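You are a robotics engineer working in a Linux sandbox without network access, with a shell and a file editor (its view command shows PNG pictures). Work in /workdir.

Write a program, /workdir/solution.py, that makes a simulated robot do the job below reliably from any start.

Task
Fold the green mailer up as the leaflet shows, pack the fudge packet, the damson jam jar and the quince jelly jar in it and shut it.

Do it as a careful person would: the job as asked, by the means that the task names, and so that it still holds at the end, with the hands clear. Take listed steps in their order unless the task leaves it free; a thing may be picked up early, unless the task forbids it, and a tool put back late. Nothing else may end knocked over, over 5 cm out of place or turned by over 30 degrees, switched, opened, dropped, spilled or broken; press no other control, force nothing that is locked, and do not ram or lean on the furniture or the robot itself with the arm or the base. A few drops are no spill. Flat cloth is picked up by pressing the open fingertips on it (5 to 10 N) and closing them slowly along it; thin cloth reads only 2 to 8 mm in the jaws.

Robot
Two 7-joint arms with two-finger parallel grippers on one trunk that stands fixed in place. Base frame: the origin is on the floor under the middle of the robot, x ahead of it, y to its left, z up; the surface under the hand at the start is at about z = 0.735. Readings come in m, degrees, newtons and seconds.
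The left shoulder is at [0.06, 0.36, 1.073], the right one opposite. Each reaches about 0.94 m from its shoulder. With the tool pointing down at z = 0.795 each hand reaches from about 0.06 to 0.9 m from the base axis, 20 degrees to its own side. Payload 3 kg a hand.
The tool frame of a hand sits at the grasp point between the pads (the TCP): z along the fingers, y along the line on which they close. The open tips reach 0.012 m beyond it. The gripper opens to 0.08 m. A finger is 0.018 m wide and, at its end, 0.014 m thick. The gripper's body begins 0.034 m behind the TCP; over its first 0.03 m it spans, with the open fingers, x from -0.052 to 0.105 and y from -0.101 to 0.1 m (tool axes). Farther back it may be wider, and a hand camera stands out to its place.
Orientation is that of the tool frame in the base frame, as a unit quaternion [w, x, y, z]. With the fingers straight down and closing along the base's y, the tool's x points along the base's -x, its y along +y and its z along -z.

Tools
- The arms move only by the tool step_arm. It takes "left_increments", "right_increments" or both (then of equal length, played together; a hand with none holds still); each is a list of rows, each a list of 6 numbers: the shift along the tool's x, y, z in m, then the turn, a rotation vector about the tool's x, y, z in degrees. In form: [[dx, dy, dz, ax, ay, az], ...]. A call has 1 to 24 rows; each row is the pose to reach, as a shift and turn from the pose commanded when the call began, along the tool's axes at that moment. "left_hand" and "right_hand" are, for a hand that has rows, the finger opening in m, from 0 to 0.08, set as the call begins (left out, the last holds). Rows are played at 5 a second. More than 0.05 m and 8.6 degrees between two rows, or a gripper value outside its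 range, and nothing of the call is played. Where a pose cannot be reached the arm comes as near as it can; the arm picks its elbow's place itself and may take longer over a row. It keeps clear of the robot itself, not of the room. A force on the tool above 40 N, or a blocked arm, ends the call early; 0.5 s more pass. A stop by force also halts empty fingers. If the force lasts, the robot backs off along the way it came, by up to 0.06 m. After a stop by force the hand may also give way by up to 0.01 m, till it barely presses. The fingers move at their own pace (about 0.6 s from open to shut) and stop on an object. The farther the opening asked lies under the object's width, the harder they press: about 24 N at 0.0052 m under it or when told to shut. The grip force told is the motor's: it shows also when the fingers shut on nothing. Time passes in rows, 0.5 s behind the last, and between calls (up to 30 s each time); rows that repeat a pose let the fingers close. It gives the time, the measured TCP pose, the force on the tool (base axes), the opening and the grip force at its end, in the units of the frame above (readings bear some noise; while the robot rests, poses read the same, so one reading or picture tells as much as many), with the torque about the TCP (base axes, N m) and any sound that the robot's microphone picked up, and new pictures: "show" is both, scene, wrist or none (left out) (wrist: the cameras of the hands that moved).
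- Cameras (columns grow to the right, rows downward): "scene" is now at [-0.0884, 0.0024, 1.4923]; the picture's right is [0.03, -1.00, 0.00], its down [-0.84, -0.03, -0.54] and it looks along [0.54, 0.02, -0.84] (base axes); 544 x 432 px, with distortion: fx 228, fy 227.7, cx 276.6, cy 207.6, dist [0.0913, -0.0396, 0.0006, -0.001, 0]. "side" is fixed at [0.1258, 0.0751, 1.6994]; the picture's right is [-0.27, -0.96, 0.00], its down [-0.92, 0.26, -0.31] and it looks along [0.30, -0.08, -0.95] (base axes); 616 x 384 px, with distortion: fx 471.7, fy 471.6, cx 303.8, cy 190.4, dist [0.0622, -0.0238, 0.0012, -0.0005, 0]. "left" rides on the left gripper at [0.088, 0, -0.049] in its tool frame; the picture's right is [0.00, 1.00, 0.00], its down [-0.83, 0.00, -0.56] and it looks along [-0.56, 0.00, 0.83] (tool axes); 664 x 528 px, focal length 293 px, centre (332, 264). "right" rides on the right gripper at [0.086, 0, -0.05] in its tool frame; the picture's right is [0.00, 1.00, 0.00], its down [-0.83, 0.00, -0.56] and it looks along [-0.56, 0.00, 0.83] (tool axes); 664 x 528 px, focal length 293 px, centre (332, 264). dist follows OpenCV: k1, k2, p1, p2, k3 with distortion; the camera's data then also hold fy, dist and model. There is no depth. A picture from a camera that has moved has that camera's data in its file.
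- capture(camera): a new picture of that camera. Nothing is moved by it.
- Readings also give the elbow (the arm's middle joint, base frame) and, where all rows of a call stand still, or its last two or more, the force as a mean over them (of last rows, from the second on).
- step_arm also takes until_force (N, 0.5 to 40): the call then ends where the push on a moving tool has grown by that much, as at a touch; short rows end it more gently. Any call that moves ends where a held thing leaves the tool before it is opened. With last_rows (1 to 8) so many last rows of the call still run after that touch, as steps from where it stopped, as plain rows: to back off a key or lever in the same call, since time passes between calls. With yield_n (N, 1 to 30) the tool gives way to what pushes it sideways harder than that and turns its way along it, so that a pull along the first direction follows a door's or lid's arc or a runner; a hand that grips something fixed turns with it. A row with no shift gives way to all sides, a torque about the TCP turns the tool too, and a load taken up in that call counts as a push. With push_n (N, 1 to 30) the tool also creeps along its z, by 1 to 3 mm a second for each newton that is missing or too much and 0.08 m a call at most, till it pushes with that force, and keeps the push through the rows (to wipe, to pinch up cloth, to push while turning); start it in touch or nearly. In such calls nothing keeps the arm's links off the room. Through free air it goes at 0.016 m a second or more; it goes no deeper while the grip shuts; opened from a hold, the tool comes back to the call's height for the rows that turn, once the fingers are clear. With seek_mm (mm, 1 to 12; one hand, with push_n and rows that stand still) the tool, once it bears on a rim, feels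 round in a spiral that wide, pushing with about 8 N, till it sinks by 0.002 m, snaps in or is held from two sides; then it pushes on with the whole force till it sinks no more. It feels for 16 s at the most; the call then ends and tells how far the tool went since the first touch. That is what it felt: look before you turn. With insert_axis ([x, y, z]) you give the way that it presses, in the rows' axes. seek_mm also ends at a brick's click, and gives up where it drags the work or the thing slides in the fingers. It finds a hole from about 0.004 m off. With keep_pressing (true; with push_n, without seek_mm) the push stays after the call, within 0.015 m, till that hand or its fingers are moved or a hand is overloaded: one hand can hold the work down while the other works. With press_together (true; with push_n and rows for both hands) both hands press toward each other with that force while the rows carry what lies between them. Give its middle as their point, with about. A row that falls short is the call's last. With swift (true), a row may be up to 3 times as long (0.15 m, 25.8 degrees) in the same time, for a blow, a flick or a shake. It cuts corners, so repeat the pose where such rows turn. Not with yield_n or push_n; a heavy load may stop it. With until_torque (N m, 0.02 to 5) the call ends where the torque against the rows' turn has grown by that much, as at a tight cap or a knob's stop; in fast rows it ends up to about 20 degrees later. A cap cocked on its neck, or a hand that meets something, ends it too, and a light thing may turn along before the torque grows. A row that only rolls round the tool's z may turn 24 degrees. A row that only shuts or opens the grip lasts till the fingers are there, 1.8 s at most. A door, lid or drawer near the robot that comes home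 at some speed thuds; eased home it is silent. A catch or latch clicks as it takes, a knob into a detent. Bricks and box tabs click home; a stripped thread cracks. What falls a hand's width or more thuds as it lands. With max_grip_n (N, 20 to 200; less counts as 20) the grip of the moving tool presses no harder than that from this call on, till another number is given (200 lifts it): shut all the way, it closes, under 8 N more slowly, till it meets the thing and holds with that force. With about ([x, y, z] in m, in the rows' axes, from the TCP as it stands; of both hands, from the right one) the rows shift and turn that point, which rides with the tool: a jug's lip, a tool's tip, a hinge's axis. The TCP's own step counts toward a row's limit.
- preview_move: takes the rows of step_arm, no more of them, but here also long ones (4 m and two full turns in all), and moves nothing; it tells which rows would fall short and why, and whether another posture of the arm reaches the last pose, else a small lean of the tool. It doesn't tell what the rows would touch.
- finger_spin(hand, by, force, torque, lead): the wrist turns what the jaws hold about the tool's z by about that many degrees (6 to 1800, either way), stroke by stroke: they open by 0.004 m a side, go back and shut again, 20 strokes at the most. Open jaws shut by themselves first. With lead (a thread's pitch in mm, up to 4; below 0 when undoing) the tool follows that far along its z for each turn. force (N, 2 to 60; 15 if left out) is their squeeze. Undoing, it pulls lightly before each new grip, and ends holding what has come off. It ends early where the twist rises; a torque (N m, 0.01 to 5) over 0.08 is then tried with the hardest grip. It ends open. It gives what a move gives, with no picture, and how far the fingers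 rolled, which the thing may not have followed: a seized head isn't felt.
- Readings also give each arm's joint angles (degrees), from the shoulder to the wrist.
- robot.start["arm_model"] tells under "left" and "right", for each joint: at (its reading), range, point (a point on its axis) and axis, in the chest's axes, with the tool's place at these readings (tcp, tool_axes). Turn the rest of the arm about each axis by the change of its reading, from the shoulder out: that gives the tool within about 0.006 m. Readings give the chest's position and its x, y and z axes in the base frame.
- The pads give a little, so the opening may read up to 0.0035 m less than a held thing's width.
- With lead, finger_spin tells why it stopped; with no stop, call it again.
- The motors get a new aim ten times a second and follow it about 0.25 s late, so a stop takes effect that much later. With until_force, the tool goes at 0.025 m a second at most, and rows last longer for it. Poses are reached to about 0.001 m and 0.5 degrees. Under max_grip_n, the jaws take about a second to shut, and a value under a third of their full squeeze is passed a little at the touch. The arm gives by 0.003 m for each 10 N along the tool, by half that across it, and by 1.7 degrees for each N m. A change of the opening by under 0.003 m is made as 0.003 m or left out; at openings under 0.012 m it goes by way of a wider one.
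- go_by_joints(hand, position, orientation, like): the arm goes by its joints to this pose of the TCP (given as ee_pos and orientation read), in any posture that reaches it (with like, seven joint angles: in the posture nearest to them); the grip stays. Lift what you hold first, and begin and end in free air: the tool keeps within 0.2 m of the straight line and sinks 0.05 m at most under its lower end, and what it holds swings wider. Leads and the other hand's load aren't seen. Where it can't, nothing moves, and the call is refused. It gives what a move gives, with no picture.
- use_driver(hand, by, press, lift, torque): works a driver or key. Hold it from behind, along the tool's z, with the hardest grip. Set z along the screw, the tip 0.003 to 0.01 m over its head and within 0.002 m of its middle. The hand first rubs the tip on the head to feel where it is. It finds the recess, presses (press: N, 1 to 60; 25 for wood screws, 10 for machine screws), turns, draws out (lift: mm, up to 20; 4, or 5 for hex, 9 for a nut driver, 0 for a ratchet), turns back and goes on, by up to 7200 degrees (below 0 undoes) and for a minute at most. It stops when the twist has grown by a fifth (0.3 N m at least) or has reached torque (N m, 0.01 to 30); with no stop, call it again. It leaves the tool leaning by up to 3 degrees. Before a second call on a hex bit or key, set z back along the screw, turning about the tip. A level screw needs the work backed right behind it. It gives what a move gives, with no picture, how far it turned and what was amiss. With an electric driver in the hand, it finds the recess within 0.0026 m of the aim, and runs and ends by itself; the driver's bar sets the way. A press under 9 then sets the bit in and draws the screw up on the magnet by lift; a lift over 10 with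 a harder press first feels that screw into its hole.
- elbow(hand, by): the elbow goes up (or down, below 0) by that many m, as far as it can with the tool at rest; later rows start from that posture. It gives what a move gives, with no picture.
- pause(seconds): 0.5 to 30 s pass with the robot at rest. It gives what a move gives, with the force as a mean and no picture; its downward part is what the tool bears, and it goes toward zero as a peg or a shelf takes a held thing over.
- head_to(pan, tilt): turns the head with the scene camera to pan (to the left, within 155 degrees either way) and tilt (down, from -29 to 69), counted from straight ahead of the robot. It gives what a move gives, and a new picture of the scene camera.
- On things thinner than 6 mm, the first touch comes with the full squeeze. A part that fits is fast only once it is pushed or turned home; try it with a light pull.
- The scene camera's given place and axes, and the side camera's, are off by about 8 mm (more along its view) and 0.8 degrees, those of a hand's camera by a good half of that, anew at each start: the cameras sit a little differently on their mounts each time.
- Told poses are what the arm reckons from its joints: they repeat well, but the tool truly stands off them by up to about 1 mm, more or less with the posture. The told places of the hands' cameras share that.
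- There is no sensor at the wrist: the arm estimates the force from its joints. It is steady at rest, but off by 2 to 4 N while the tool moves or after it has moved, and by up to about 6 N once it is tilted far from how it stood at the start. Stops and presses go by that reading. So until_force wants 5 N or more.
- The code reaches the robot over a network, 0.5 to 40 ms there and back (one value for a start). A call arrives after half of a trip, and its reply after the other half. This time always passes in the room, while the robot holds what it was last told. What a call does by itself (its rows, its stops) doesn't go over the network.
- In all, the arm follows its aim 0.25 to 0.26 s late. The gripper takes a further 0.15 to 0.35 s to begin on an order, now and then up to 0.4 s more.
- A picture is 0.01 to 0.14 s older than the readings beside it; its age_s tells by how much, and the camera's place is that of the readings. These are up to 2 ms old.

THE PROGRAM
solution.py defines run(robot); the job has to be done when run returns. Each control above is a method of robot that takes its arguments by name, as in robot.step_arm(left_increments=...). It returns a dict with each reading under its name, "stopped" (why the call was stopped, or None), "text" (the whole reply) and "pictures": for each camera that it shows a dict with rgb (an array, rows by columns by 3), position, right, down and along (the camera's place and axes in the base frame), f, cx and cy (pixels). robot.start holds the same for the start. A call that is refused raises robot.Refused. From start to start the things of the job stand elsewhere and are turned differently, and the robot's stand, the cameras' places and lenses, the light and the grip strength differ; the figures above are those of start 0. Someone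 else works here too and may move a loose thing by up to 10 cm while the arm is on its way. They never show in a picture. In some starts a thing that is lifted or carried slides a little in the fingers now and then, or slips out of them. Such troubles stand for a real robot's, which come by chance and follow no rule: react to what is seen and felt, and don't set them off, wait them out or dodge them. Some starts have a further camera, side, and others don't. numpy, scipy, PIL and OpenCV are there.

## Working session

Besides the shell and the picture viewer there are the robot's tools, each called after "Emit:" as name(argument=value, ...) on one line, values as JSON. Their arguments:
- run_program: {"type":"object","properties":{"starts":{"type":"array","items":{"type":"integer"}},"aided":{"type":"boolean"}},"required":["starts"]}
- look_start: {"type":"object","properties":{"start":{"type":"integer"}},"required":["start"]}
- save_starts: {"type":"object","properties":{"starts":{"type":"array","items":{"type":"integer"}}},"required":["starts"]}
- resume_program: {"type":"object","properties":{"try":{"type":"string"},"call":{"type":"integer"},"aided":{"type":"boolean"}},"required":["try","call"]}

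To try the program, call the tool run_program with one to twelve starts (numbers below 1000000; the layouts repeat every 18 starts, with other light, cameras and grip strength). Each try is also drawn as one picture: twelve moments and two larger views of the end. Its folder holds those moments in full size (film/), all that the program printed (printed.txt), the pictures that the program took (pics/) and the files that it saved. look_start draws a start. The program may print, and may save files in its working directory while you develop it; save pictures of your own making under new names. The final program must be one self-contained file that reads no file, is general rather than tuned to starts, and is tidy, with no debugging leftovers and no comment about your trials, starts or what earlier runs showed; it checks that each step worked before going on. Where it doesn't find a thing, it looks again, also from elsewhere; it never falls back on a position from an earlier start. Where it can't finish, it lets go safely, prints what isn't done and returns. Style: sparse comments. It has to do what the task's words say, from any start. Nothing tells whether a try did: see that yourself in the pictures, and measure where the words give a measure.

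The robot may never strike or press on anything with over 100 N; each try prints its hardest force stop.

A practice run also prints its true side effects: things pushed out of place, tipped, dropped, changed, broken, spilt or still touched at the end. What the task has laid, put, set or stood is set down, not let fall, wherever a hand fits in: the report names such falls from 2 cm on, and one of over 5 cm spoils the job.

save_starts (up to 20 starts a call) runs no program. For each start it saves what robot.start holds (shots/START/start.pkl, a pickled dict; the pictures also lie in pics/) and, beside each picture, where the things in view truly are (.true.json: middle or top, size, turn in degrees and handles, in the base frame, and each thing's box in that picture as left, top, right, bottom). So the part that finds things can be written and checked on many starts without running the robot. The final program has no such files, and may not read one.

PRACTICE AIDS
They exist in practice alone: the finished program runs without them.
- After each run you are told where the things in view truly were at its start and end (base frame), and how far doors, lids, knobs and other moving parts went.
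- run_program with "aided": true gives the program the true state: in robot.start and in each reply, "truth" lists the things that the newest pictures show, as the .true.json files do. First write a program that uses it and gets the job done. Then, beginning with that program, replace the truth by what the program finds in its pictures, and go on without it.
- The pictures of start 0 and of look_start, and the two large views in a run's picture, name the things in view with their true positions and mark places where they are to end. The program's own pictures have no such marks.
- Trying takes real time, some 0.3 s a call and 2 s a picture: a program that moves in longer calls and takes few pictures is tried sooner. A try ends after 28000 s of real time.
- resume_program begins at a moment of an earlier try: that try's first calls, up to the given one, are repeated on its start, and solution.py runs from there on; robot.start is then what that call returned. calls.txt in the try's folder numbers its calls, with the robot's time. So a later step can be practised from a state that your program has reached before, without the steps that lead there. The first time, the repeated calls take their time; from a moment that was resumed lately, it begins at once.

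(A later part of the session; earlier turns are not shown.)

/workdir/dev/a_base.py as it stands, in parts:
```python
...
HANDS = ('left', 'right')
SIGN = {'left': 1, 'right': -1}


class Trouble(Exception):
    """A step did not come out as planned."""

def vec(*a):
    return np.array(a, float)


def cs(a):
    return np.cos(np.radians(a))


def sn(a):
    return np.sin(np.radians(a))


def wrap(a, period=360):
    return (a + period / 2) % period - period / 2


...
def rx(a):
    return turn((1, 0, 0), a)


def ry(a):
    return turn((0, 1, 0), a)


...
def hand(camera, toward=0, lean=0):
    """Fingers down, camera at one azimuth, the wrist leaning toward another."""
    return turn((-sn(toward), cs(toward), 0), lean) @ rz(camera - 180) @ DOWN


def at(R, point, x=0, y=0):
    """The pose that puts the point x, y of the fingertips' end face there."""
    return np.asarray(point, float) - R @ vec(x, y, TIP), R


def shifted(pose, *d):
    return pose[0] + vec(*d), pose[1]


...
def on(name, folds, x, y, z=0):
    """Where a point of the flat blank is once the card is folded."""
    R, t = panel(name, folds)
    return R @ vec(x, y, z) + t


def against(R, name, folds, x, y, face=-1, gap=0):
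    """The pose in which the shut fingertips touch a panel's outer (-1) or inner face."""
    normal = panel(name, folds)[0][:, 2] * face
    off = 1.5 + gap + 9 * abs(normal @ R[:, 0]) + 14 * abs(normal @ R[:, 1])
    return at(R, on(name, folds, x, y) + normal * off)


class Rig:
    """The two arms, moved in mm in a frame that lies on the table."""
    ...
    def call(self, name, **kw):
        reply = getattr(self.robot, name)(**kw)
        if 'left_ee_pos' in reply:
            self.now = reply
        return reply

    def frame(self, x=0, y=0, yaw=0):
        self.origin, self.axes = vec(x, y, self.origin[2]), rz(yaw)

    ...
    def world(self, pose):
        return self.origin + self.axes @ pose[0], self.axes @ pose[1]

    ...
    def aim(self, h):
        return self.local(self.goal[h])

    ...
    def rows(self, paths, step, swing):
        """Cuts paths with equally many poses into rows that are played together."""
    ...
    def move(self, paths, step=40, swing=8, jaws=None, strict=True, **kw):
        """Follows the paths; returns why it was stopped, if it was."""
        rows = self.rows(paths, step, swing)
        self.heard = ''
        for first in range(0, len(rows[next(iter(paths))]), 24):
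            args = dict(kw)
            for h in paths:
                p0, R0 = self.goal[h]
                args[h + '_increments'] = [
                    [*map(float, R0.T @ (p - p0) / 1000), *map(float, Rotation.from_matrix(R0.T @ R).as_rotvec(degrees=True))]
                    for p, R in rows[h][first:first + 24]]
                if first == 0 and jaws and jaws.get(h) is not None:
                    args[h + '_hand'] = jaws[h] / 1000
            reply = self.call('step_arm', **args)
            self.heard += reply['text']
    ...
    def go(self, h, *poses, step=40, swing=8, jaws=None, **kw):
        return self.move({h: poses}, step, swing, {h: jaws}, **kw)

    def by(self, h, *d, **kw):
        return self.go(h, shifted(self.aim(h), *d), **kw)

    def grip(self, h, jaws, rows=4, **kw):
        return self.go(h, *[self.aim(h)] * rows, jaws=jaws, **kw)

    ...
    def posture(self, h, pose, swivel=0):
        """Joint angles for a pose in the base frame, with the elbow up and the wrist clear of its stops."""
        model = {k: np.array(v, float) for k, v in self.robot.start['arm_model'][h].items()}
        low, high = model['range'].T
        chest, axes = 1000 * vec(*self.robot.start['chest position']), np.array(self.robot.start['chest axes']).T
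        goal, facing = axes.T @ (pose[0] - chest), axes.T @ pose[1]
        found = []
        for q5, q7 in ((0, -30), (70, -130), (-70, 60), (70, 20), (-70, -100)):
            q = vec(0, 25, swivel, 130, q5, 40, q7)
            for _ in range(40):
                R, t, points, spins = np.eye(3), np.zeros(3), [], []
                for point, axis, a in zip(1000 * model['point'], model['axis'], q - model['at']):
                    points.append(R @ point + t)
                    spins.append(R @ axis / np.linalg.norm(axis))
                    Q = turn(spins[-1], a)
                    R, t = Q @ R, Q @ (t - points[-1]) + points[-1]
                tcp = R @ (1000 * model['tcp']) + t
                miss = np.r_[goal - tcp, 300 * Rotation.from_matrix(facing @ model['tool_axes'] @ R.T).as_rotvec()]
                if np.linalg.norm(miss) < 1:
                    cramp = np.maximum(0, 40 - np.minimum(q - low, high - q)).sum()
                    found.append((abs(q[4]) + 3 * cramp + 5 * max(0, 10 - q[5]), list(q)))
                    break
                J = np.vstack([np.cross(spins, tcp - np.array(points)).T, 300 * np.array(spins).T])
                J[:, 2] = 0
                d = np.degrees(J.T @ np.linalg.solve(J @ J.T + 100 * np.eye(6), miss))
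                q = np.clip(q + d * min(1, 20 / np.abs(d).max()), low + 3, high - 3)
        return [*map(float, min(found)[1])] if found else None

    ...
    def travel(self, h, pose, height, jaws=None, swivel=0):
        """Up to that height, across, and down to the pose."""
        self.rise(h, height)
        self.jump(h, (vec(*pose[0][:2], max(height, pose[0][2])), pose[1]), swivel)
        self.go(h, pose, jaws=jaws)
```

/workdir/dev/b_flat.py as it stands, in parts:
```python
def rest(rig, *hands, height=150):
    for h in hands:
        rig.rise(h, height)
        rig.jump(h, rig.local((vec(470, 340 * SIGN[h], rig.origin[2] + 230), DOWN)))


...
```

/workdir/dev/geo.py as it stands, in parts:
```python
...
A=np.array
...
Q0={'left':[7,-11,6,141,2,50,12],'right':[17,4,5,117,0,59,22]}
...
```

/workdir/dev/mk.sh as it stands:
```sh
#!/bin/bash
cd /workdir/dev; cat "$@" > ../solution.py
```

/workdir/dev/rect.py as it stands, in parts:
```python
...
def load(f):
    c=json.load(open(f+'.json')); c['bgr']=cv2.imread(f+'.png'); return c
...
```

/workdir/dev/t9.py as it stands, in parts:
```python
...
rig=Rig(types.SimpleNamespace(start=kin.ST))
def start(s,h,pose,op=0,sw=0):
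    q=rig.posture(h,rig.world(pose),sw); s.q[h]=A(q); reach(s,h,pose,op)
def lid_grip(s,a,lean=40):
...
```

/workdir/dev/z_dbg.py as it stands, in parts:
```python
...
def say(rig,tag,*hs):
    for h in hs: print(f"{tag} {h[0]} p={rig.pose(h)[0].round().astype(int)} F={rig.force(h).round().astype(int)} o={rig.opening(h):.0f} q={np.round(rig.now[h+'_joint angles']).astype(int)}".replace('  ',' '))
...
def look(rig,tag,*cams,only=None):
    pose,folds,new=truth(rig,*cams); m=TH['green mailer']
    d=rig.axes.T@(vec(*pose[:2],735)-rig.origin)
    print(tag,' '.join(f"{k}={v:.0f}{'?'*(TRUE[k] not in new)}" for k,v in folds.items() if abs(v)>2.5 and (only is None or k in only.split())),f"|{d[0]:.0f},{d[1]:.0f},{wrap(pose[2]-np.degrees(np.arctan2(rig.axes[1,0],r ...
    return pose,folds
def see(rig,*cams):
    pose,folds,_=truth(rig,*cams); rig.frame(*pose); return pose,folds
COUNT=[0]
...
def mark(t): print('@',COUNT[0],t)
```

```bash
cd /workdir/dev; python3 - <<'E'
s=open('a_base.py').read()
s=s.replace("for q5, q7 in ((0, -30), (70, -130), (-70, 60), (70, 20), (-70, -100)):","for q5, q7 in ((0, -30), (70, -130), (-70, 60), (70, 20), (-70, -100), (130, -140), (-130, -20)):")
open('a_base.py','w').write(s)
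s=open('t9.py').read()
s=s.replace("q=rig.posture(h,rig.world(pose),sw); s.q[h]=A(q);","q=rig.posture(h,rig.world(pose),sw) or print('NOPOSTURE') or Q0[h]; s.q[h]=A(q,float);")
open('t9.py','w').write(s)
E
python3 t9.py | cut -c1-190
```

```text
--- 460 -90 0
B60: q=[ 15  33   0 109  52  66 -98] box[7.7 r.plug flap] touch[13.5 r.tipP lid] arm[-] table(73.7, 'r.cam') side 0.41
B90: q=[  19   14    6  136   75   36 -131] box[7.7 r.plug flap] touch[0.0 r.tipP wingR] arm[-] table(94.1, 'r.cam') side 0.41
NOPOSTURE
push50,0: q=[ -81   78   63  155 -164   39  -57] IKERR box[7.5 l.body inL] touch[-9.3 l.rootP inL] arm[-] table(36.1, 'l.body') side 0.73
push80,15: q=[ -66   76   75  156 -147   58  -59] box[21.1 l.body inL] touch[-0.0 l.tipP inL] arm[-] table(90.9, 'l.body') side 0.69
push90,15: q=[ -60   76   77  155 -142   64  -60] box[22.6 l.body inL] touch[-0.0 l.tipP inL] arm[98.8 l.body r.body] table(99.7, 'l.body') side 0.66
push90,30: q=[ -49   74   78  150 -135   74  -62] box[5.8 l.cam flap] touch[-0.0 l.tipP inL] arm[71.1 l.body r.body] table(103.8, 'l.plug') side 0.62
push90,45: q=[ -42   73   76  147 -133   78  -62] box[5.8 l.cam flap] touch[-0.1 l.tipN inL] arm[56.5 l.body r.body] table(82.9, 'l.plug') side 0.58
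hook: q=[ -40   72   70  149 -136   81  -60] box[2.8 l.body front] touch[-0.6 l.rootN outL] arm[88.0 l.body r.body] table(43.6, 'l.plug') side 0.58
tight: q=[ -43   71   70  148 -137   78  -63] box[-2.5 l.body topL] touch[0.7 l.tipN outL] arm[95.2 l.body r.body] table(45.6, 'l.plug') side 0.60
--- 460 -90 30
B60: q=[-12  37  30 111  35  57 -89] box[7.7 r.plug flap] touch[13.5 r.tipP lid] arm[-] table(73.7, 'r.cam') side 0.48
B90: q=[ -21   20   47  137   62   25 -125] box[7.7 r.plug flap] touch[0.0 r.tipP wingR] arm[-] table(94.1, 'r.cam') side 0.47
NOPOSTURE
push50,0: q=[ -81   78   63  155 -164   39  -57] IKERR box[7.5 l.body inL] touch[-9.3 l.rootP inL] arm[-] table(36.1, 'l.body') side 0.73
push80,15: q=[ -66   76   75  156 -147   58  -59] box[21.1 l.body inL] touch[-0.0 l.tipP inL] arm[-] table(90.9, 'l.body') side 0.69
push90,15: q=[ -60   76   77  155 -142   64  -60] box[22.6 l.body inL] touch[-0.0 l.tipP inL] arm[98.8 l.body r.body] table(99.7, 'l.body') side 0.66
push90,30: q=[ -49   74   78  150 -135   74  -62] box[5.8 l.cam flap] touch[-0.0 l.tipP inL] arm[71.1 l.body r.body] table(103.8, 'l.plug') side 0.62
push90,45: q=[ -42   73   76  147 -133   78  -62] box[5.8 l.cam flap] touch[-0.1 l.tipN inL] arm[56.5 l.body r.body] table(82.9, 'l.plug') side 0.58
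hook: q=[ -40   72   70  149 -136   81  -60] box[2.8 l.body front] touch[-0.6 l.rootN outL] arm[88.0 l.body r.body] table(43.6, 'l.plug') side 0.58
tight: q=[ -43   71   70  148 -137   78  -63] box[-2.5 l.body topL] touch[0.7 l.tipN outL] arm[95.2 l.body r.body] table(45.6, 'l.plug') side 0.60
--- 440 90 0
NOPOSTURE
B60: q=[  5  25  23 174 -19 -33 -63] box[7.7 l.plug flap] touch[13.5 l.tipP lid] arm[-] table(73.7, 'l.cam') side 0.42
B90: q=[-62  51  67 156 -68   6 -26] box[7.7 l.plug flap] touch[0.0 l.tipP wingR] arm[-] table(94.1, 'l.cam') side 0.66
push50,0: q=[ 11  29   0 123  36  73 -27] box[7.5 r.body inL] touch[-9.3 r.rootP inL] arm[-] table(36.1, 'r.body') side 0.43
push80,15: q=[ 19  25   2 120  33  73  -9] box[21.1 r.body inL] touch[-0.0 r.tipP inL] arm[-] table(90.9, 'r.body') side 0.40
push90,15: q=[ 22  26   2 118  31  72  -2] box[22.6 r.body inL] touch[-0.0 r.tipP inL] arm[98.8 r.body l.body] table(99.7, 'r.body') side 0.39
push90,30: q=[ 27  29   1 113  25  73   9] box[5.8 r.cam flap] touch[-0.0 r.tipP inL] arm[71.1 r.body l.body] table(103.8, 'r.plug') side 0.37
push90,45: q=[ 29  34   1 110  23  72  14] box[5.8 r.cam flap] touch[-0.1 r.tipN inL] arm[56.5 r.body l.body] table(82.9, 'r.plug') side 0.35
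hook: q=[ 29  40  -1 105  19  73  16] box[2.8 r.body front] touch[-0.6 r.rootN outL] arm[88.0 r.body l.body] table(43.6, 'r.plug') side 0.34
tight: q=[ 30  36  -1 112  20  70  15] box[-2.5 r.body topL] touch[0.7 r.tipN outL] arm[95.2 r.body l.body] table(45.6, 'r.plug') side 0.35
--- 440 90 30
NOPOSTURE
B60: q=[  5  25  23 174 -19 -33 -63] box[7.7 l.plug flap] touch[13.5 l.tipP lid] arm[-] table(73.7, 'l.cam') side 0.42
B90: q=[-62  51  67 156 -68   6 -26] box[7.7 l.plug flap] touch[0.0 l.tipP wingR] arm[-] table(94.1, 'l.cam') side 0.66
push50,0: q=[-19  33  30 124  21  66 -16] box[7.5 r.body inL] touch[-9.3 r.rootP inL] arm[-] table(36.1, 'r.body') side 0.51
push80,15: q=[-10  29  32 121  20  67   0] box[21.1 r.body inL] touch[-0.0 r.tipP inL] arm[-] table(90.9, 'r.body') side 0.46
push90,15: q=[ -6  30  31 119  18  67   7] box[22.6 r.body inL] touch[-0.0 r.tipP inL] arm[98.8 r.body l.body] table(99.7, 'r.body') side 0.45
push90,30: q=[  1  33  29 114  11  69  19] box[5.8 r.cam flap] touch[-0.0 r.tipP inL] arm[71.1 r.body l.body] table(103.8, 'r.plug') side 0.43
push90,45: q=[  5  37  27 111   8  69  25] box[5.8 r.cam flap] touch[-0.1 r.tipN inL] arm[56.5 r.body l.body] table(82.9, 'r.plug') side 0.41
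hook: q=[  7  43  23 105   3  70  27] box[2.8 r.body front] touch[-0.6 r.rootN outL] arm[88.0 r.body l.body] table(43.6, 'r.plug') side 0.41
tight: q=[  6  39  24 112   4  67  26] box[-2.5 r.body topL] touch[0.7 r.tipN outL] arm[95.2 r.body l.body] table(45.6, 'r.plug') side 0.41
```

```bash
cd /workdir/dev; cat > c_side.py <<'E'


WORKER = {1: 'left', -1: 'right'}
END = {1: 'R', -1: 'L'}


def front_grip(s, slope, x=35, height=47):
    """Holds the front wall toward the end away from side s."""
    return on('front', {'front': slope}, -s * x, -49 - height), rx(90 - slope) @ hand(90 + 90 * s)


def take_front(rig, s, slope):
    h = WORKER[-s]
    rig.travel(h, front_grip(s, slope, height=95), 200, 50)
    rig.go(h, front_grip(s, slope), step=15)
    rig.grip(h, 0)


def leave_front(rig, s, slope):
    h = WORKER[-s]
    rig.grip(h, 45, 3)
    rig.go(h, front_grip(s, slope, height=110), step=20)


def carry(rig, h, target):
    """Moves the held mailer to a place and heading."""
    held, yaw = rig.aim(h), np.degrees(np.arctan2(rig.axes[1, 0], rig.axes[0, 0]))
    start, path = vec(*rig.origin[:2], yaw), []
    way = vec(*target) - start
    way[2] = wrap(way[2])
    for t in np.linspace(0, 1, 13):
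        rig.frame(*(start + t * way))
        path.append(rig.world(shifted(held, 0, 0, 4)))
    rig.go(h, *map(rig.local, path), held, step=20)


def sideways(s, lean=58):
    return hand(90 + 90 * s, 90 - 90 * s, lean)


def fold_ears(rig, s, folds):
    h, R = WORKER[s], sideways(s)
    for ear, wall, y in (('bear', 'back', 1), ('fear', 'front', -1)):
        def pose(e, gap=0):
            up = (28 - 32 * sn(e) * cs(folds[wall])) / sn(folds[wall])
            return against(R, ear + END[s], {**folds, ear + END[s]: e}, s * 119.4, y * (49 + up), gap=gap)

        before = shifted(pose(0, 12), s * 40, 0, 3)
        if y > 0:
            rig.travel(h, before, 150, 0)
        else:
            rig.go(h, before)
        rig.go(h, pose(0, 12), *map(pose, range(10, 121, 10)), step=8)
        look(rig,ear,h,'scene'); say(rig,ear,h)
        rig.by(h, s * 65, 0, 5)


def raise_side(rig, s, folds):
    h, other, R, name = WORKER[s], WORKER[-s], sideways(s), END[s]

    def pose(a, r):
        return against(R, 'out' + name, {'out' + name: a}, s * (90.8 + r), 0)

    rig.go(h, at(R, (s * 250, 0, 45)))
    rig.by(other, 0, 0, 55)
    rig.go(h, at(R, (s * 250, 0, 27)), at(R, (s * 205, 0, 27)), step=20)
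    look(rig,'under',h,'scene')
    rig.by(other, 0, 0, -55, step=10)
    rig.go(h, *[pose(a, np.interp(a, (60, 90), (118, 52))) for a in range(20, 111, 5)], step=10)
    look(rig,'up',h,'scene'); say(rig,'up',*HANDS)
    rig.go(h, shifted(pose(110, 52), s * 60, 0, 60), at(R, (s * 230, 0, 140)))
E
cat > m6.py <<'E'
def run(robot):
    rig=Rig(robot); COUNT[0]=111
    _,f=see(rig,'right','scene')
    leave_front(rig,1,f['front']); take_front(rig,1,f['front']); say(rig,'took','right')
    carry(rig,'right',(440,0,90)); say(rig,'carried','right'); look(rig,'c','right','scene'); _,f=see(rig,'right','scene')
    mark('turned')
    for s in (1,-1):
        if s<0:
            rest(rig,'left'); leave_front(rig,1,f['front']); rest(rig,'right'); _,f=see(rig,'scene'); take_front(rig,s,f['front']); _,f=see(rig,'left','scene'); mark('swap')
        fold_ears(rig,s,f); mark('ears'); raise_side(rig,s,f); look(rig,'side',WORKER[s],'scene'); mark('side')
E
./mk.sh a_base.py z_dbg.py b_flat.py c_side.py m6.py
```

```text
(no output)
```

Emit:
resume_program(try="058_start4", call=111, aided=true)

```text
start 4: the program crashed; ended at 276 s after 54 calls; force stops 1, the hardest at 40 N; side effects: treat fudge broken; treat box front is still touched; picture: runs/060_start4/film.png
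truly, at the start (base frame, m): green mailer middle [0.458, 0.042, 0.736], turned 40.0 degrees; fudge packet middle [0.344, -0.242, 0.744], turned 117.0 degrees; green mailer inside top [0.455, 0.046, 0.738], turned 40.0 degrees; damson jam jar middle [0.414, 0.286, 0.755], turned -87.0 degrees; quince jelly jar middle [0.563, 0.285, 0.755], turned -8.0 degrees; green mailer left front ear middle [0.424, -0.088, 0.736], turned to -0.0 degrees (shut 90.0, open 0.0); green mailer left outer wall middle [0.363, -0.036, 0.736], turned to -0.0 degrees (shut 90.0, open 0.0); green mailer left wall top middle [0.336, -0.058, 0.736], turned to -0.0 degrees (shut 90.0, open 0.0); green mailer left inner wall middle [0.31, -0.079, 0.736], turned to -0.0 degrees (shut 90.0, open 0.0); green mailer front wall middle [0.509, -0.019, 0.736], turned to 0.0 degrees (shut 90.0, open 0.0); green mailer right inner wall middle [0.605, 0.164, 0.736], turned to -0.0 degrees (shut 90.0, open 0.0); green mailer left back ear middle [0.324, 0.034, 0.736], turned to 0.0 degrees (shut 90.0, open 0.0); green mailer right wall top middle [0.579, 0.143, 0.736], turned to -0.0 degrees (shut 90.0, open 0.0); green mailer right lid wing middle [0.435, 0.23, 0.736], turned to 0.0 degrees (shut 90.0, open 0.0); green mailer right back ear middle [0.491, 0.173, 0.736], turned to 0.0 degrees (shut 90.0, open 0.0); green mailer back wall middle [0.406, 0.105, 0.736], turned to -0.0 degrees (shut 90.0, open 0.0)
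truly, at the end (base frame, m): green mailer middle [0.44, 0.002, 0.737], turned 90.0 degrees; fudge packet middle [0.42, -0.44, 0.744], turned -180.0 degrees; green mailer inside top [0.436, 0.002, 0.738], turned 90.0 degrees; damson jam jar middle [0.381, 0.47, 0.755], turned -87.0 degrees; quince jelly jar middle [0.5, 0.47, 0.755], turned -8.0 degrees; green mailer left back ear middle [0.374, -0.108, 0.761], turned to 0.1 degrees (shut 90.0, open 0.0); green mailer front wall middle [0.507, 0.002, 0.762], turned to 54.4 degrees (shut 90.0, open 0.0); green mailer right front ear middle [0.491, 0.1, 0.772], turned to 59.8 degrees (shut 90.0, open 0.0); green mailer left lid wing middle [0.326, -0.101, 0.825], turned to 0.0 degrees (shut 90.0, open 0.0); green mailer left outer wall middle [0.44, -0.121, 0.737], turned to 0.3 degrees (shut 90.0, open 0.0); green mailer left wall top middle [0.441, -0.156, 0.737], turned to -0.0 degrees (shut 90.0, open 0.0); green mailer right outer wall middle [0.439, 0.114, 0.76], turned to 47.8 degrees (shut 90.0, open 0.0); green mailer left inner wall middle [0.441, -0.19, 0.737], turned to -0.0 degrees (shut 90.0, open 0.0); green mailer right wall top middle [0.439, 0.137, 0.786], turned to 0.8 degrees (shut 90.0, open 0.0); green mailer back wall middle [0.372, 0.001, 0.762], turned to 53.9 degrees (shut 90.0, open 0.0); green mailer right back ear middle [0.388, 0.099, 0.772], turned to 62.5 degrees (shut 90.0, open 0.0)
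truly, parts that move: green mailer left front ear turns from 90 (shut) to 0 (open) degrees: -0 at the start, -0 to -0 on the way, 0 at the end; green mailer left outer wall turns from 90 (shut) to 0 (open) degrees: -0 at the start, -0 to 0.4 on the way, 0.3 at the end; green mailer left wall top turns from 90 (shut) to 0 (open) degrees: -0 at the start, -0 to -0 on the way, -0 at the end; green mailer left inner wall turns from 90 (shut) to 0 (open) degrees: -0 at the start, -0 to -0 on the way, -0 at the end; green mailer front wall turns from 90 (shut) to 0 (open) degrees: 0 at the start, 0 to 55.9 on the way, 54.4 at the end; green mailer right inner wall turns from 90 (shut) to 0 (open) degrees: -0 at the start, -0 to 6.1 on the way, 1.2 at the end; green mailer left back ear turns from 90 (shut) to 0 (open) degrees: 0 at the start, 0 to 0.1 on the way, 0.1 at the end; green mailer right wall top turns from 90 (shut) to 0 (open) degrees: -0 at the start, -0 to 6.8 on the way, 0.8 at the end
took r p=[-36 -76 40] F=[0 0 1] o=2 q=[ 20 23  6 141 88 30 -60]
carried r p=[-34 -76 40] F=[2 0 3] o=2 q=[ 29 45  1 96 17 72 -70]
c front=55 back=59 |2,0,0.0 
@ 125 turned
bear front=56 back=69 bearR=123 |-1,-0,0.2 t1
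bear l p=[90 29 38] F=[3 0 2] o=0 q=[ 16 26  6 144 105 52 11]
fear front=54 back=63 fearR=116 bearR=61 |-1,-0,-0.0 t1
fear l p=[ 91 -31 38] F=[2 1 0] o=0 q=[ 15 30  5 135 99 52 17]
@ 136 ears
under front=35 back=60 fearR=57 bearR=61 outR=4 topR=3 |-0,3,0.4 t20
up front=54 back=54 fearR=118 bearR=120 outR=104 |-3,1,0.7 
up l p=[89 -1 58] F=[5 0 2] o=0 q=[ 16 25  5 141 101 52 16]
up r p=[-39 -76 40] F=[-5 0 2] o=2 q=[ 30 45  1 96 17 72 -70]
side front=54 back=54 fearR=60 bearR=120? outR=48 |-0,0,-0.0 
@ 149 side
@ 162 swap
  MSG stopped in row 8 (right hand): the force on the tool passed its limit at 40 N (the readings are from after the stop); the commanded pose is now the measured one
  l p=[ 35 -76 40] F=[0 0 1] o=3 q=[ 28 45  2 96 16 71 -70]
  r p=[-131  93  20] F=[0 2 2] o=0 q=[ 16 26  4 153 108 55  1]
Traceback (most recent call last):
  File "solution.py", line 482, in run
    fold_ears(rig,s,f); mark('ears'); raise_side(rig,s,f); look(rig,'side',WORKER[s],'scene'); mark('side')
    ~~~~~~~~~^^^^^^^^^
  File "solution.py", line 454, in fold_ears
    rig.go(h, pose(0, 12), *map(pose, range(10, 121, 10)), step=8)
    ~~~~~~^^^^^^^^^^^^^^^^^^^^^^^^^^^^^^^^^^^^^^^^^^^^^^^^^^^^^^^^
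  File "solution.py", line 184, in go
    return self.move({h: poses}, step, swing, {h: jaws}, **kw)
           ~~~~~~~~~^^^^^^^^^^^^^^^^^^^^^^^^^^^^^^^^^^^^^^^^^^
  File "solution.py", line 175, in move
    raise Trouble('the arm met something')
<run_path>.Trouble: the arm met something
```

```bash
cd /workdir/dev; python3 - <<'E'
s=open('c_side.py').read()
s=s.replace("""            up = (28 - 32 * sn(e) * cs(folds[wall])) / sn(folds[wall])
            return against(R, ear + END[s], {**folds, ear + END[s]: e}, s * 119.4, y * (49 + up), gap=gap)
""","""            p, _ = against(R, ear + END[s], {**folds, ear + END[s]: e}, s * 119.4, y * 70, gap=gap)
            up = vec(0, y * cs(folds[wall]), sn(folds[wall]))
            return p + up * (36 - p[2]) / up[2], R
""").replace("pose(0, 12)","pose(0, 16)")
s+='''

def lid_grip(s, slope, back=0):
    """Holds the lid by the root of the wing away from side s."""
    R = hand(90 + 90 * s, 90 + 90 * s, 40)
    return at(R, on('back', {'back': slope}, -s * 88, 174) - back * R[:, 2])


def take_lid(rig, s, slope):
    h = WORKER[-s]
    rig.travel(h, lid_grip(s, slope, 60), 220, 56)
    rig.go(h, lid_grip(s, slope), *[lid_grip(s, a) for a in np.linspace(slope, 90, 6)], step=15)
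    rig.grip(h, 0)
    rig.by(h, 0, 0, -5, step=2)


def tilted(s, lean=0, tilt=40):
    return ry(s * lean) @ hand(90, -90, tilt)


def straddle(s, inner, jaws, y, z, tilt=40):
    return at(tilted(s, 0, tilt), (s * (inner + jaws / 2), y, z))


def hook(rig, s, folds):
    h, e = WORKER[s], END[s]

    def pose(out, top, lean, gap=0):
        return against(tilted(s, lean), 'in' + e, {'out' + e: out, 'top' + e: top, 'in' + e: top}, s * 205, -15, gap=gap)

    rig.travel(h, pose(folds['out' + e], 0, 35, 20), 200, 0)
    rig.go(h, *[pose(*a) for a in ((folds['out' + e] + 10, 6, 35), (80, 15, 25), (90, 15, 20), (90, 30, 10), (90, 45, 5))], step=10)
    look(rig,'over',h,'scene')
    for inner, jaws, y, z in ((38, 60, -15, 79), (40, 58, -22, 56), (52, 46, -30, 44), (60, 38, -34, 39)):
        rig.go(h, *[straddle(s, inner, jaws, y, z)] * 3, jaws=jaws, step=5)
        look(rig,f'{jaws}',h); say(rig,'',h)
'''
open('c_side.py','w').write(s)
E
cat > m6.py <<'E'
def run(robot):
    rig=Rig(robot); COUNT[0]=162; s=-1
    _,f=see(rig,'left','scene')
    fold_ears(rig,s,f); raise_side(rig,s,f); _,f=look(rig,'side',WORKER[s],'scene'); mark('side')
    s=1; take_lid(rig,s,f['back']); look(rig,'lid','right','scene'); say(rig,'lid',*HANDS)
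    leave_front(rig,-1,f['front']); _,f=look(rig,'left','left','scene'); mark('lid')
    hook(rig,s,f); mark('hooked')
E
./mk.sh a_base.py z_dbg.py b_flat.py c_side.py m6.py
```

```text
(no output)
```

Emit:
resume_program(try="060_start4", call=162, aided=true)

```text
start 4: the program crashed; ended at 327 s after 44 calls; force stops 1, the hardest at 150 N; side effects: treat fudge broken; treat box left dust is still touched; treat box right inner is still touched; picture: runs/061_start4/film.png
truly, at the start (base frame, m): green mailer middle [0.458, 0.042, 0.736], turned 40.0 degrees; fudge packet middle [0.344, -0.242, 0.744], turned 117.0 degrees; green mailer inside top [0.455, 0.046, 0.738], turned 40.0 degrees; damson jam jar middle [0.414, 0.286, 0.755], turned -87.0 degrees; quince jelly jar middle [0.563, 0.285, 0.755], turned -8.0 degrees; green mailer left front ear middle [0.424, -0.088, 0.736], turned to -0.0 degrees (shut 90.0, open 0.0); green mailer left outer wall middle [0.363, -0.036, 0.736], turned to -0.0 degrees (shut 90.0, open 0.0); green mailer left wall top middle [0.336, -0.058, 0.736], turned to -0.0 degrees (shut 90.0, open 0.0); green mailer left inner wall middle [0.31, -0.079, 0.736], turned to -0.0 degrees (shut 90.0, open 0.0); green mailer front wall middle [0.509, -0.019, 0.736], turned to 0.0 degrees (shut 90.0, open 0.0); green mailer right inner wall middle [0.605, 0.164, 0.736], turned to -0.0 degrees (shut 90.0, open 0.0); green mailer left back ear middle [0.324, 0.034, 0.736], turned to 0.0 degrees (shut 90.0, open 0.0); green mailer right wall top middle [0.579, 0.143, 0.736], turned to -0.0 degrees (shut 90.0, open 0.0); green mailer right lid wing middle [0.435, 0.23, 0.736], turned to 0.0 degrees (shut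 90.0, open 0.0); green mailer right back ear middle [0.491, 0.173, 0.736], turned to 0.0 degrees (shut 90.0, open 0.0); green mailer back wall middle [0.406, 0.105, 0.736], turned to -0.0 degrees (shut 90.0, open 0.0)
truly, at the end (base frame, m): green mailer middle [0.446, -0.002, 0.738], turned 89.0 degrees; fudge packet middle [0.42, -0.44, 0.744], turned -180.0 degrees; green mailer inside top [0.442, -0.002, 0.74], turned 89.0 degrees; damson jam jar middle [0.381, 0.47, 0.755], turned -87.0 degrees; quince jelly jar middle [0.5, 0.47, 0.755], turned -8.0 degrees; green mailer left lid wing middle [0.391, -0.102, 0.849], turned to 0.6 degrees (shut 90.0, open 0.0); green mailer right inner wall middle [0.448, 0.188, 0.752], turned to -3.6 degrees (shut 90.0, open 0.0); green mailer right wall top middle [0.447, 0.154, 0.75], turned to -3.8 degrees (shut 90.0, open 0.0); green mailer left back ear middle [0.412, -0.099, 0.771], turned to 62.0 degrees (shut 90.0, open 0.0); green mailer lid middle [0.392, 0.0, 0.849], turned to 4.9 degrees (shut 90.0, open 0.0); green mailer right outer wall middle [0.447, 0.12, 0.743], turned to 12.2 degrees (shut 90.0, open 0.0); green mailer tuck flap middle [0.392, 0.001, 0.924], turned to 0.1 degrees (shut 90.0, open 0.0); green mailer right front ear middle [0.498, 0.096, 0.772], turned to 59.8 degrees (shut 90.0, open 0.0); green mailer left outer wall middle [0.445, -0.123, 0.749], turned to 16.9 degrees (shut 90.0, open 0.0); green mailer right back ear middle [0.414, 0.096, 0.769], turned to 61.7 degrees (shut 90.0, open 0.0); green mailer left wall top middle [0.445, -0.156, 0.759], turned to 3.1 degrees (shut 90.0, open 0.0)
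truly, parts that move: green mailer left front ear turns from 90 (shut) to 0 (open) degrees: -0 at the start, -0 to 118.8 on the way, 60.8 at the end; green mailer left outer wall turns from 90 (shut) to 0 (open) degrees: -0 at the start, -0 to 104.7 on the way, 16.9 at the end; green mailer left wall top turns from 90 (shut) to 0 (open) degrees: -0 at the start, -0 to 8.2 on the way, 3.1 at the end; green mailer left inner wall turns from 90 (shut) to 0 (open) degrees: -0 at the start, -0 to 12.2 on the way, 7.8 at the end; green mailer front wall turns from 90 (shut) to 0 (open) degrees: 0 at the start, 0 to 58.9 on the way, 54.7 at the end; green mailer right inner wall turns from 90 (shut) to 0 (open) degrees: -0 at the start, -3.6 to 6.1 on the way, -3.6 at the end; green mailer left back ear turns from 90 (shut) to 0 (open) degrees: 0 at the start, 0 to 125.6 on the way, 62 at the end; green mailer right wall top turns from 90 (shut) to 0 (open) degrees: -0 at the start, -3.8 to 6.8 on the way, -3.8 at the end
bear front=54 back=66 bearL=126 fearR=60 bearR=62? outR=36 |1,-0,-0.4 
bear r p=[-90 30 36] F=[-2 1 2] o=0 q=[ 18 27  5 143 106 52 11]
fear front=54 back=62 fearL=119 bearL=62 fearR=60 bearR=62 outR=36 |1,0,-0.2 
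fear r p=[-89 -29 36] F=[ 0 -1 1] o=0 q=[ 16 31  4 135 100 52 17]
under front=38 back=59 fearL=58 bearL=62 topL=3 inL=8 fearR=60 bearR=62 outR=36 |1,5,0.1 t17
up front=54 back=54 fearL=119 bearL=120 outL=105 topL=3 inL=8 fearR=60 bearR=62? outR=36 |4,1,-1.3 
up l p=[ 36 -76 40] F=[ 4 -2 3] o=3 q=[ 27 45  3 97 16 71 -70]
up r p=[-89 -1 58] F=[-6 -1 4] o=0 q=[ 17 25  4 141 102 52 16]
side front=54 back=54 fearL=61 bearL=120? outL=49 topL=4 inL=8 fearR=60 bearR=62 outR=36 |1,1,-0.8 
@ 190 side
  REFUSED it found no way there; nothing moved
lid front=56 back=87 fearL=61 bearL=62 outL=12 topL=4? inL=8? fearR=60 bearR=60 outR=12 |0,-1,-0.0 t2
lid l p=[ 35 -76 40] F=[ 0 -1 4] o=3 q=[ 27 45  4 97 16 70 -69]
lid r p=[-96 49 131] F=[0 1 6] o=3 q=[ 33  3  1 153  91  33 -140]
left front=55 back=84 lid=4 fearL=61 bearL=63 outL=19 topL=3 inL=8 fearR=60 bearR=60? outR=12? |1,-6,0.1 t2
@ 203 lid
  MSG stopped in row 6 (left hand): the force on the tool passed its limit at 150 N (the readings are from after the stop); the commanded pose is now the measured one
  l p=[218 -24 38] F=[0 0 2] o=10 q=[ 6 35  0 121 33 71 -30]
  r p=[-97 49 131] F=[2 1 3] o=3 q=[ 33  3  1 153  91  32 -140]
Traceback (most recent call last):
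  File "solution.py", line 516, in run
    hook(rig,s,f); mark('hooked')
    ~~~~^^^^^^^^^
  File "solution.py", line 504, in hook
    rig.travel(h, pose(folds['out' + e], 0, 35, 20), 200, 0)
    ~~~~~~~~~~^^^^^^^^^^^^^^^^^^^^^^^^^^^^^^^^^^^^^^^^^^^^^^
  File "solution.py", line 256, in travel
    self.go(h, pose, jaws=jaws)
    ~~~~~~~^^^^^^^^^^^^^^^^^^^^
  File "solution.py", line 184, in go
    return self.move({h: poses}, step, swing, {h: jaws}, **kw)
           ~~~~~~~~~^^^^^^^^^^^^^^^^^^^^^^^^^^^^^^^^^^^^^^^^^^
  File "solution.py", line 175, in move
    raise Trouble('the arm met something')
<run_path>.Trouble: the arm met something
```

```bash
cd /workdir/dev; python3 - <<'E'
s=open('a_base.py').read()
s=s.replace("SIGN = {'left': 1, 'right': -1}\n","""SIGN = {'left': 1, 'right': -1}
# Corners of the gripper's body, plug and camera in the tool frame.
BULK = np.array([(x, s * y, z) for s in (-1, 1) for x, y, z in (
    (-20, 100, -34), (20, 100, -34), (-32, 100, -92), (32, 100, -92), (-52, 17, -40), (72, 16, -36), (108, 16, -36))])
""")
s=s.replace("""        self.heard = ''
""","""        self.heard = ''
        if min((BULK @ R[2]).min() + p[2] for h in rows for p, R in rows[h]) < self.origin[2] - 1:
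            raise Trouble('the hand would meet the table')
""")
s=s.replace("""        self.go(h, pose, jaws=jaws)""","""        self.go(h, (vec(*pose[0][:2], min(max(height, pose[0][2]), pose[0][2] + 35)), pose[1]), jaws=jaws)
        self.go(h, pose, step=12)""")
open('a_base.py','w').write(s)
s=open('c_side.py').read()
s=s.replace("for a in range(20, 111, 5)], step=10)","for a in range(20, 121, 5)], step=10)\n    rig.call('pause', seconds=25)").replace("pose(110, 52), s * 60","pose(120, 52), s * 70")
open('c_side.py','w').write(s)
E
cat > m6.py <<'E'
def run(robot):
    rig=Rig(robot); COUNT[0]=111
    _,f=see(rig,'right','scene')
    leave_front(rig,1,f['front']); take_front(rig,1,f['front'])
    carry(rig,'right',(470,0,90)); _,f=see(rig,'right','scene')
    for s in (1,-1):
        if s<0:
            rest(rig,'left'); leave_front(rig,1,f['front']); rest(rig,'right'); _,f=see(rig,'scene'); take_front(rig,s,f['front']); _,f=see(rig,'left','scene'); mark('swap')
        fold_ears(rig,s,f); raise_side(rig,s,f); _,f=look(rig,'side',WORKER[s],'scene'); mark('side')
    s=1; take_lid(rig,s,f['back']); look(rig,'lid','right','scene'); say(rig,'lid',*HANDS)
    leave_front(rig,-1,f['front']); _,f=look(rig,'left','left','scene'); mark('lid')
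    hook(rig,s,f); mark('hooked')
E
sed -i "/look(rig,ear,h/d; /look(rig,'under',h/d" c_side.py
./mk.sh a_base.py z_dbg.py b_flat.py c_side.py m6.py; python3 -c "
import json
for t in json.load(open('/workdir/shots/4/pics/000_scene.true.json'))['things']:
    if 'leaflet' in t['name']: print(t)"
```

```text
(no output)
```

Emit:
resume_program(try="058_start4", call=111, aided=true)

```text
start 4: the program crashed; ended at 399 s after 94 calls; force stops 1, the hardest at 42 N; side effects: treat fudge broken; treat box left dust is still touched; treat box right inner is still touched; picture: runs/062_start4/film.png
truly, at the start (base frame, m): green mailer middle [0.458, 0.042, 0.736], turned 40.0 degrees; fudge packet middle [0.344, -0.242, 0.744], turned 117.0 degrees; green mailer inside top [0.455, 0.046, 0.738], turned 40.0 degrees; damson jam jar middle [0.414, 0.286, 0.755], turned -87.0 degrees; quince jelly jar middle [0.563, 0.285, 0.755], turned -8.0 degrees; green mailer left front ear middle [0.424, -0.088, 0.736], turned to -0.0 degrees (shut 90.0, open 0.0); green mailer left outer wall middle [0.363, -0.036, 0.736], turned to -0.0 degrees (shut 90.0, open 0.0); green mailer left wall top middle [0.336, -0.058, 0.736], turned to -0.0 degrees (shut 90.0, open 0.0); green mailer left inner wall middle [0.31, -0.079, 0.736], turned to -0.0 degrees (shut 90.0, open 0.0); green mailer front wall middle [0.509, -0.019, 0.736], turned to 0.0 degrees (shut 90.0, open 0.0); green mailer right inner wall middle [0.605, 0.164, 0.736], turned to -0.0 degrees (shut 90.0, open 0.0); green mailer left back ear middle [0.324, 0.034, 0.736], turned to 0.0 degrees (shut 90.0, open 0.0); green mailer right wall top middle [0.579, 0.143, 0.736], turned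 to -0.0 degrees (shut 90.0, open 0.0); green mailer right lid wing middle [0.435, 0.23, 0.736], turned to 0.0 degrees (shut 90.0, open 0.0); green mailer right back ear middle [0.491, 0.173, 0.736], turned to 0.0 degrees (shut 90.0, open 0.0); green mailer back wall middle [0.406, 0.105, 0.736], turned to -0.0 degrees (shut 90.0, open 0.0)
truly, at the end (base frame, m): green mailer middle [0.477, -0.002, 0.737], turned 88.0 degrees; fudge packet middle [0.42, -0.44, 0.744], turned -180.0 degrees; green mailer inside top [0.473, -0.002, 0.738], turned 88.0 degrees; damson jam jar middle [0.381, 0.47, 0.755], turned -87.0 degrees; quince jelly jar middle [0.5, 0.47, 0.755], turned -8.0 degrees; green mailer right inner wall middle [0.48, 0.071, 0.8], turned to 3.8 degrees (shut 90.0, open 0.0); green mailer left lid wing middle [0.423, -0.102, 0.847], turned to 2.4 degrees (shut 90.0, open 0.0); green mailer right wall top middle [0.481, 0.105, 0.797], turned to 99.1 degrees (shut 90.0, open 0.0); green mailer right front ear middle [0.537, 0.083, 0.773], turned to 92.7 degrees (shut 90.0, open 0.0); green mailer right outer wall middle [0.48, 0.099, 0.767], turned to 71.9 degrees (shut 90.0, open 0.0); green mailer right back ear middle [0.451, 0.088, 0.767], turned to 87.1 degrees (shut 90.0, open 0.0); green mailer left inner wall middle [0.474, -0.127, 0.83], turned to 9.7 degrees (shut 90.0, open 0.0); green mailer right lid wing middle [0.429, 0.102, 0.846], turned to 0.1 degrees (shut 90.0, open 0.0); green mailer left wall top middle [0.474, -0.12, 0.797], turned to 4.7 degrees (shut 90.0, open 0.0); green mailer lid middle [0.426, 0.0, 0.847], turned to 2.6 degrees (shut 90.0, open 0.0); green mailer front wall middle [0.549, -0.004, 0.758], turned to 42.4 degrees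 (shut 90.0, open 0.0)
truly, parts that move: green mailer left front ear turns from 90 (shut) to 0 (open) degrees: -0 at the start, -0 to 156.3 on the way, 93.7 at the end; green mailer left outer wall turns from 90 (shut) to 0 (open) degrees: -0 at the start, -1.6 to 116.1 on the way, 65 at the end; green mailer left wall top turns from 90 (shut) to 0 (open) degrees: -0 at the start, -0 to 9.7 on the way, 4.7 at the end; green mailer left inner wall turns from 90 (shut) to 0 (open) degrees: -0 at the start, -0 to 14.6 on the way, 9.7 at the end; green mailer front wall turns from 90 (shut) to 0 (open) degrees: 0 at the start, 0 to 54.7 on the way, 42.4 at the end; green mailer right inner wall turns from 90 (shut) to 0 (open) degrees: -0 at the start, -0 to 11.8 on the way, 3.8 at the end; green mailer left back ear turns from 90 (shut) to 0 (open) degrees: 0 at the start, 0 to 143.3 on the way, 86.3 at the end; green mailer right wall top turns from 90 (shut) to 0 (open) degrees: -0 at the start, -0 to 99.1 on the way, 99.1 at the end
up front=53 back=45 fearR=155 bearR=139 outR=116 |-3,1,1.3 t1
up l p=[78 1 54] F=[ 5 -1 2] o=0 q=[ 16 28  5 136 100 51 19]
up r p=[-37 -77 41] F=[-3 1 2] o=3 q=[ 28 49  1 88 16 76 -71]
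side front=54 back=49 fearR=93 bearR=139? outR=67 |-0,-0,0.3 
@ 146 side
@ 160 swap
up front=54 back=45 fearL=156 bearL=141 outL=116 topL=5 inL=10 fearR=93 bearR=83? outR=64 |3,0,-0.9 
up l p=[ 37 -77 39] F=[3 0 1] o=2 q=[ 26 50  3 88 14 76 -69]
up r p=[-78 -1 54] F=[-4 -2 6] o=0 q=[ 16 28  5 135 98 51 19]
side front=54 back=49 fearL=94 bearL=141? outL=67 topL=5 inL=10 fearR=93 bearR=83 outR=64 |1,-0,-0.4 
@ 182 side
lid front=54 back=49? fearL=94? bearL=87 outL=65 topL=5 inL=10 fearR=93 bearR=83? outR=64 |0,-0,-0.2 
lid l p=[ 36 -77 39] F=[-2 0 1] o=2 q=[ 26 49  3 88 15 76 -69]
lid r p=[-96 48 135] F=[ 0 1 14] o=3 q=[ 33  6  -2 149  85  35 -137]
left front=42 back=88 fearL=94? bearL=87 outL=65 topL=5 inL=10 fearR=93 bearR=83? outR=64? |0,-3,-0.7 
@ 195 lid
over front=42? back=88 fearL=94? bearL=87? outL=65? topL=5 inL=10 wingL=3 fearR=93 bearR=90 outR=90 topR=73 inR=12 |-1,-6,-2.6 
60 front=42? back=88? fearL=94? bearL=86 outL=65? topL=5 inL=10 fearR=93 bearR=88 outR=76 topR=82 inR=10 |-1,-5,-1.6 
 l p=[ 68 -23 89] F=[-2 0 1] o=60 q=[ 28 37  0 103 18 77 18]
  MSG stopped in row 7 (left hand): the force on the tool passed its limit at 42 N (the readings are from after the stop); the commanded pose is now the measured one
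  l p=[ 68 -30 78] F=[0 0 6] o=57 q=[ 28 40 -1 100 18 78 20]
  r p=[-96 48 135] F=[1 0 2] o=3 q=[ 33  6  -2 149  85  34 -138]
Traceback (most recent call last):
  File "solution.py", line 526, in run
    hook(rig,s,f); mark('hooked')
    ~~~~^^^^^^^^^
  File "solution.py", line 513, in hook
    rig.go(h, *[straddle(s, inner, jaws, y, z)] * 3, jaws=jaws, step=5)
    ~~~~~~^^^^^^^^^^^^^^^^^^^^^^^^^^^^^^^^^^^^^^^^^^^^^^^^^^^^^^^^^^^^^
  File "solution.py", line 189, in go
    return self.move({h: poses}, step, swing, {h: jaws}, **kw)
           ~~~~~~~~~^^^^^^^^^^^^^^^^^^^^^^^^^^^^^^^^^^^^^^^^^^
  File "solution.py", line 180, in move
    raise Trouble('the arm met something')
<run_path>.Trouble: the arm met something
```

```bash
cd /workdir; python3 -c "
import json
T=json.load(open('/workdir/shots/4/pics/000_scene.true.json'))['things']
for t in T:
    if 'front wall' in t['name'] or 'left front ear' in t['name'] or 'leaflet' in t['name'] or t['name']=='green mailer' or 'lid' in t['name'] and 'wing' not in t['name']: print(t)"; grep -l "13[0-9]\.\|14[0-9]\." runs/0[0-3]*/printed.txt | head; for r in runs/01[5-9]* runs/02[0-4]*; do grep -H "released" $r/printed.txt | cut -c1-220; done
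```

```text
{'name': 'green mailer', 'centre': [0.458, 0.042, 0.736], 'size': [0.181, 0.098, 0.003], 'yaw': 40.0, 'tilt': 0, 'foot_top_z': [0.735, 0.738], 'box': [252, 189, 304, 236]}
{'name': 'green mailer left front ear', 'centre': [0.424, -0.088, 0.736], 'handles': [[0.41, -0.095, 0.736]], 'moves': 'turns', 'axis': [-0.64, 0.77, 0.0], 'pivot': [0.442, -0.076, 0.736], 'now': -0.0, 'shut_open': [90.0, 0.0], 'box': [304, 212, 321, 228]}
{'name': 'green mailer front wall', 'centre': [0.509, -0.019, 0.736], 'moves': 'turns', 'axis': [-0.77, -0.64, 0.0], 'pivot': [0.489, 0.005, 0.736], 'now': 0.0, 'shut_open': [90.0, 0.0], 'box': [273, 183, 316, 220]}
runs/002_start2/printed.txt
runs/003_start2/printed.txt
runs/004_start2/printed.txt
runs/012_start2/printed.txt
runs/022_start13/printed.txt
runs/025_start13/printed.txt
runs/021_start13/printed.txt:released 9.9
runs/022_start13/printed.txt:released 9.8
runs/022_start13/printed.txt:released 32.6
runs/022_start13/printed.txt:released 58.7
runs/022_start13/printed.txt:released 68.5
runs/022_start13/printed.txt:released 65.5
runs/022_start13/printed.txt:released 71.1
runs/023_start13/printed.txt:120 118.2 [-0.3 -2.9  1. ] at 90 88.8 released 71.0 10 s 71.0
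runs/023_start13/printed.txt:120 119.1 [-0.3 -1.2 -0.4] dwell 118.9 [-0.3 -1.7 -0.2] at 90 89.5 released 71.1 10 s 71.1
runs/023_start13/printed.txt:120 119.2 [-0.4 -2.7  1.7] at 90 91.0 released 71.1 10 s 71.1
runs/023_start13/printed.txt:100 100.0 [-0.3 -1.2  0.3] dwell 100.0 [-0.3 -1.9  0.4] at 90 90.4 released 71.1 10 s 71.1
runs/023_start13/printed.txt:128 124.8 [ 0.3 -3.2 -0.3] dwell 124.9 [ 0.2 -2.9  0.4] at 90 91.1 released 69.9 10 s 69.9
```

```bash
cd /workdir; cut -c1-170 runs/022_start13/printed.txt | head -60; grep -h "truly, parts" -r runs/02[2-3]*/ 2>/dev/null | cut -c1-300; ls runs/022_start13
```

```text
released 9.8
14.6 [  2.  -16.3   1.6]
30 32.8 [  0.2 -10.8   1.7]
45 48.3 [ -1.4 -12.6   7.1]
60 65.0 [-1.7 -5.7  3.3]
released 32.6
90 96.5 [-1.7 -4.   0.8]
released 58.7
105 112.2 [-1.3 -3.5  0.5]
released 68.5
120 127.1 [-0.5 -4.8  0.4]
released 65.5
135 134.7 [ -2.1 -11.7   7.3]
released 71.1
calls.txt
film
film.png
pics
printed.txt
solution.py
```

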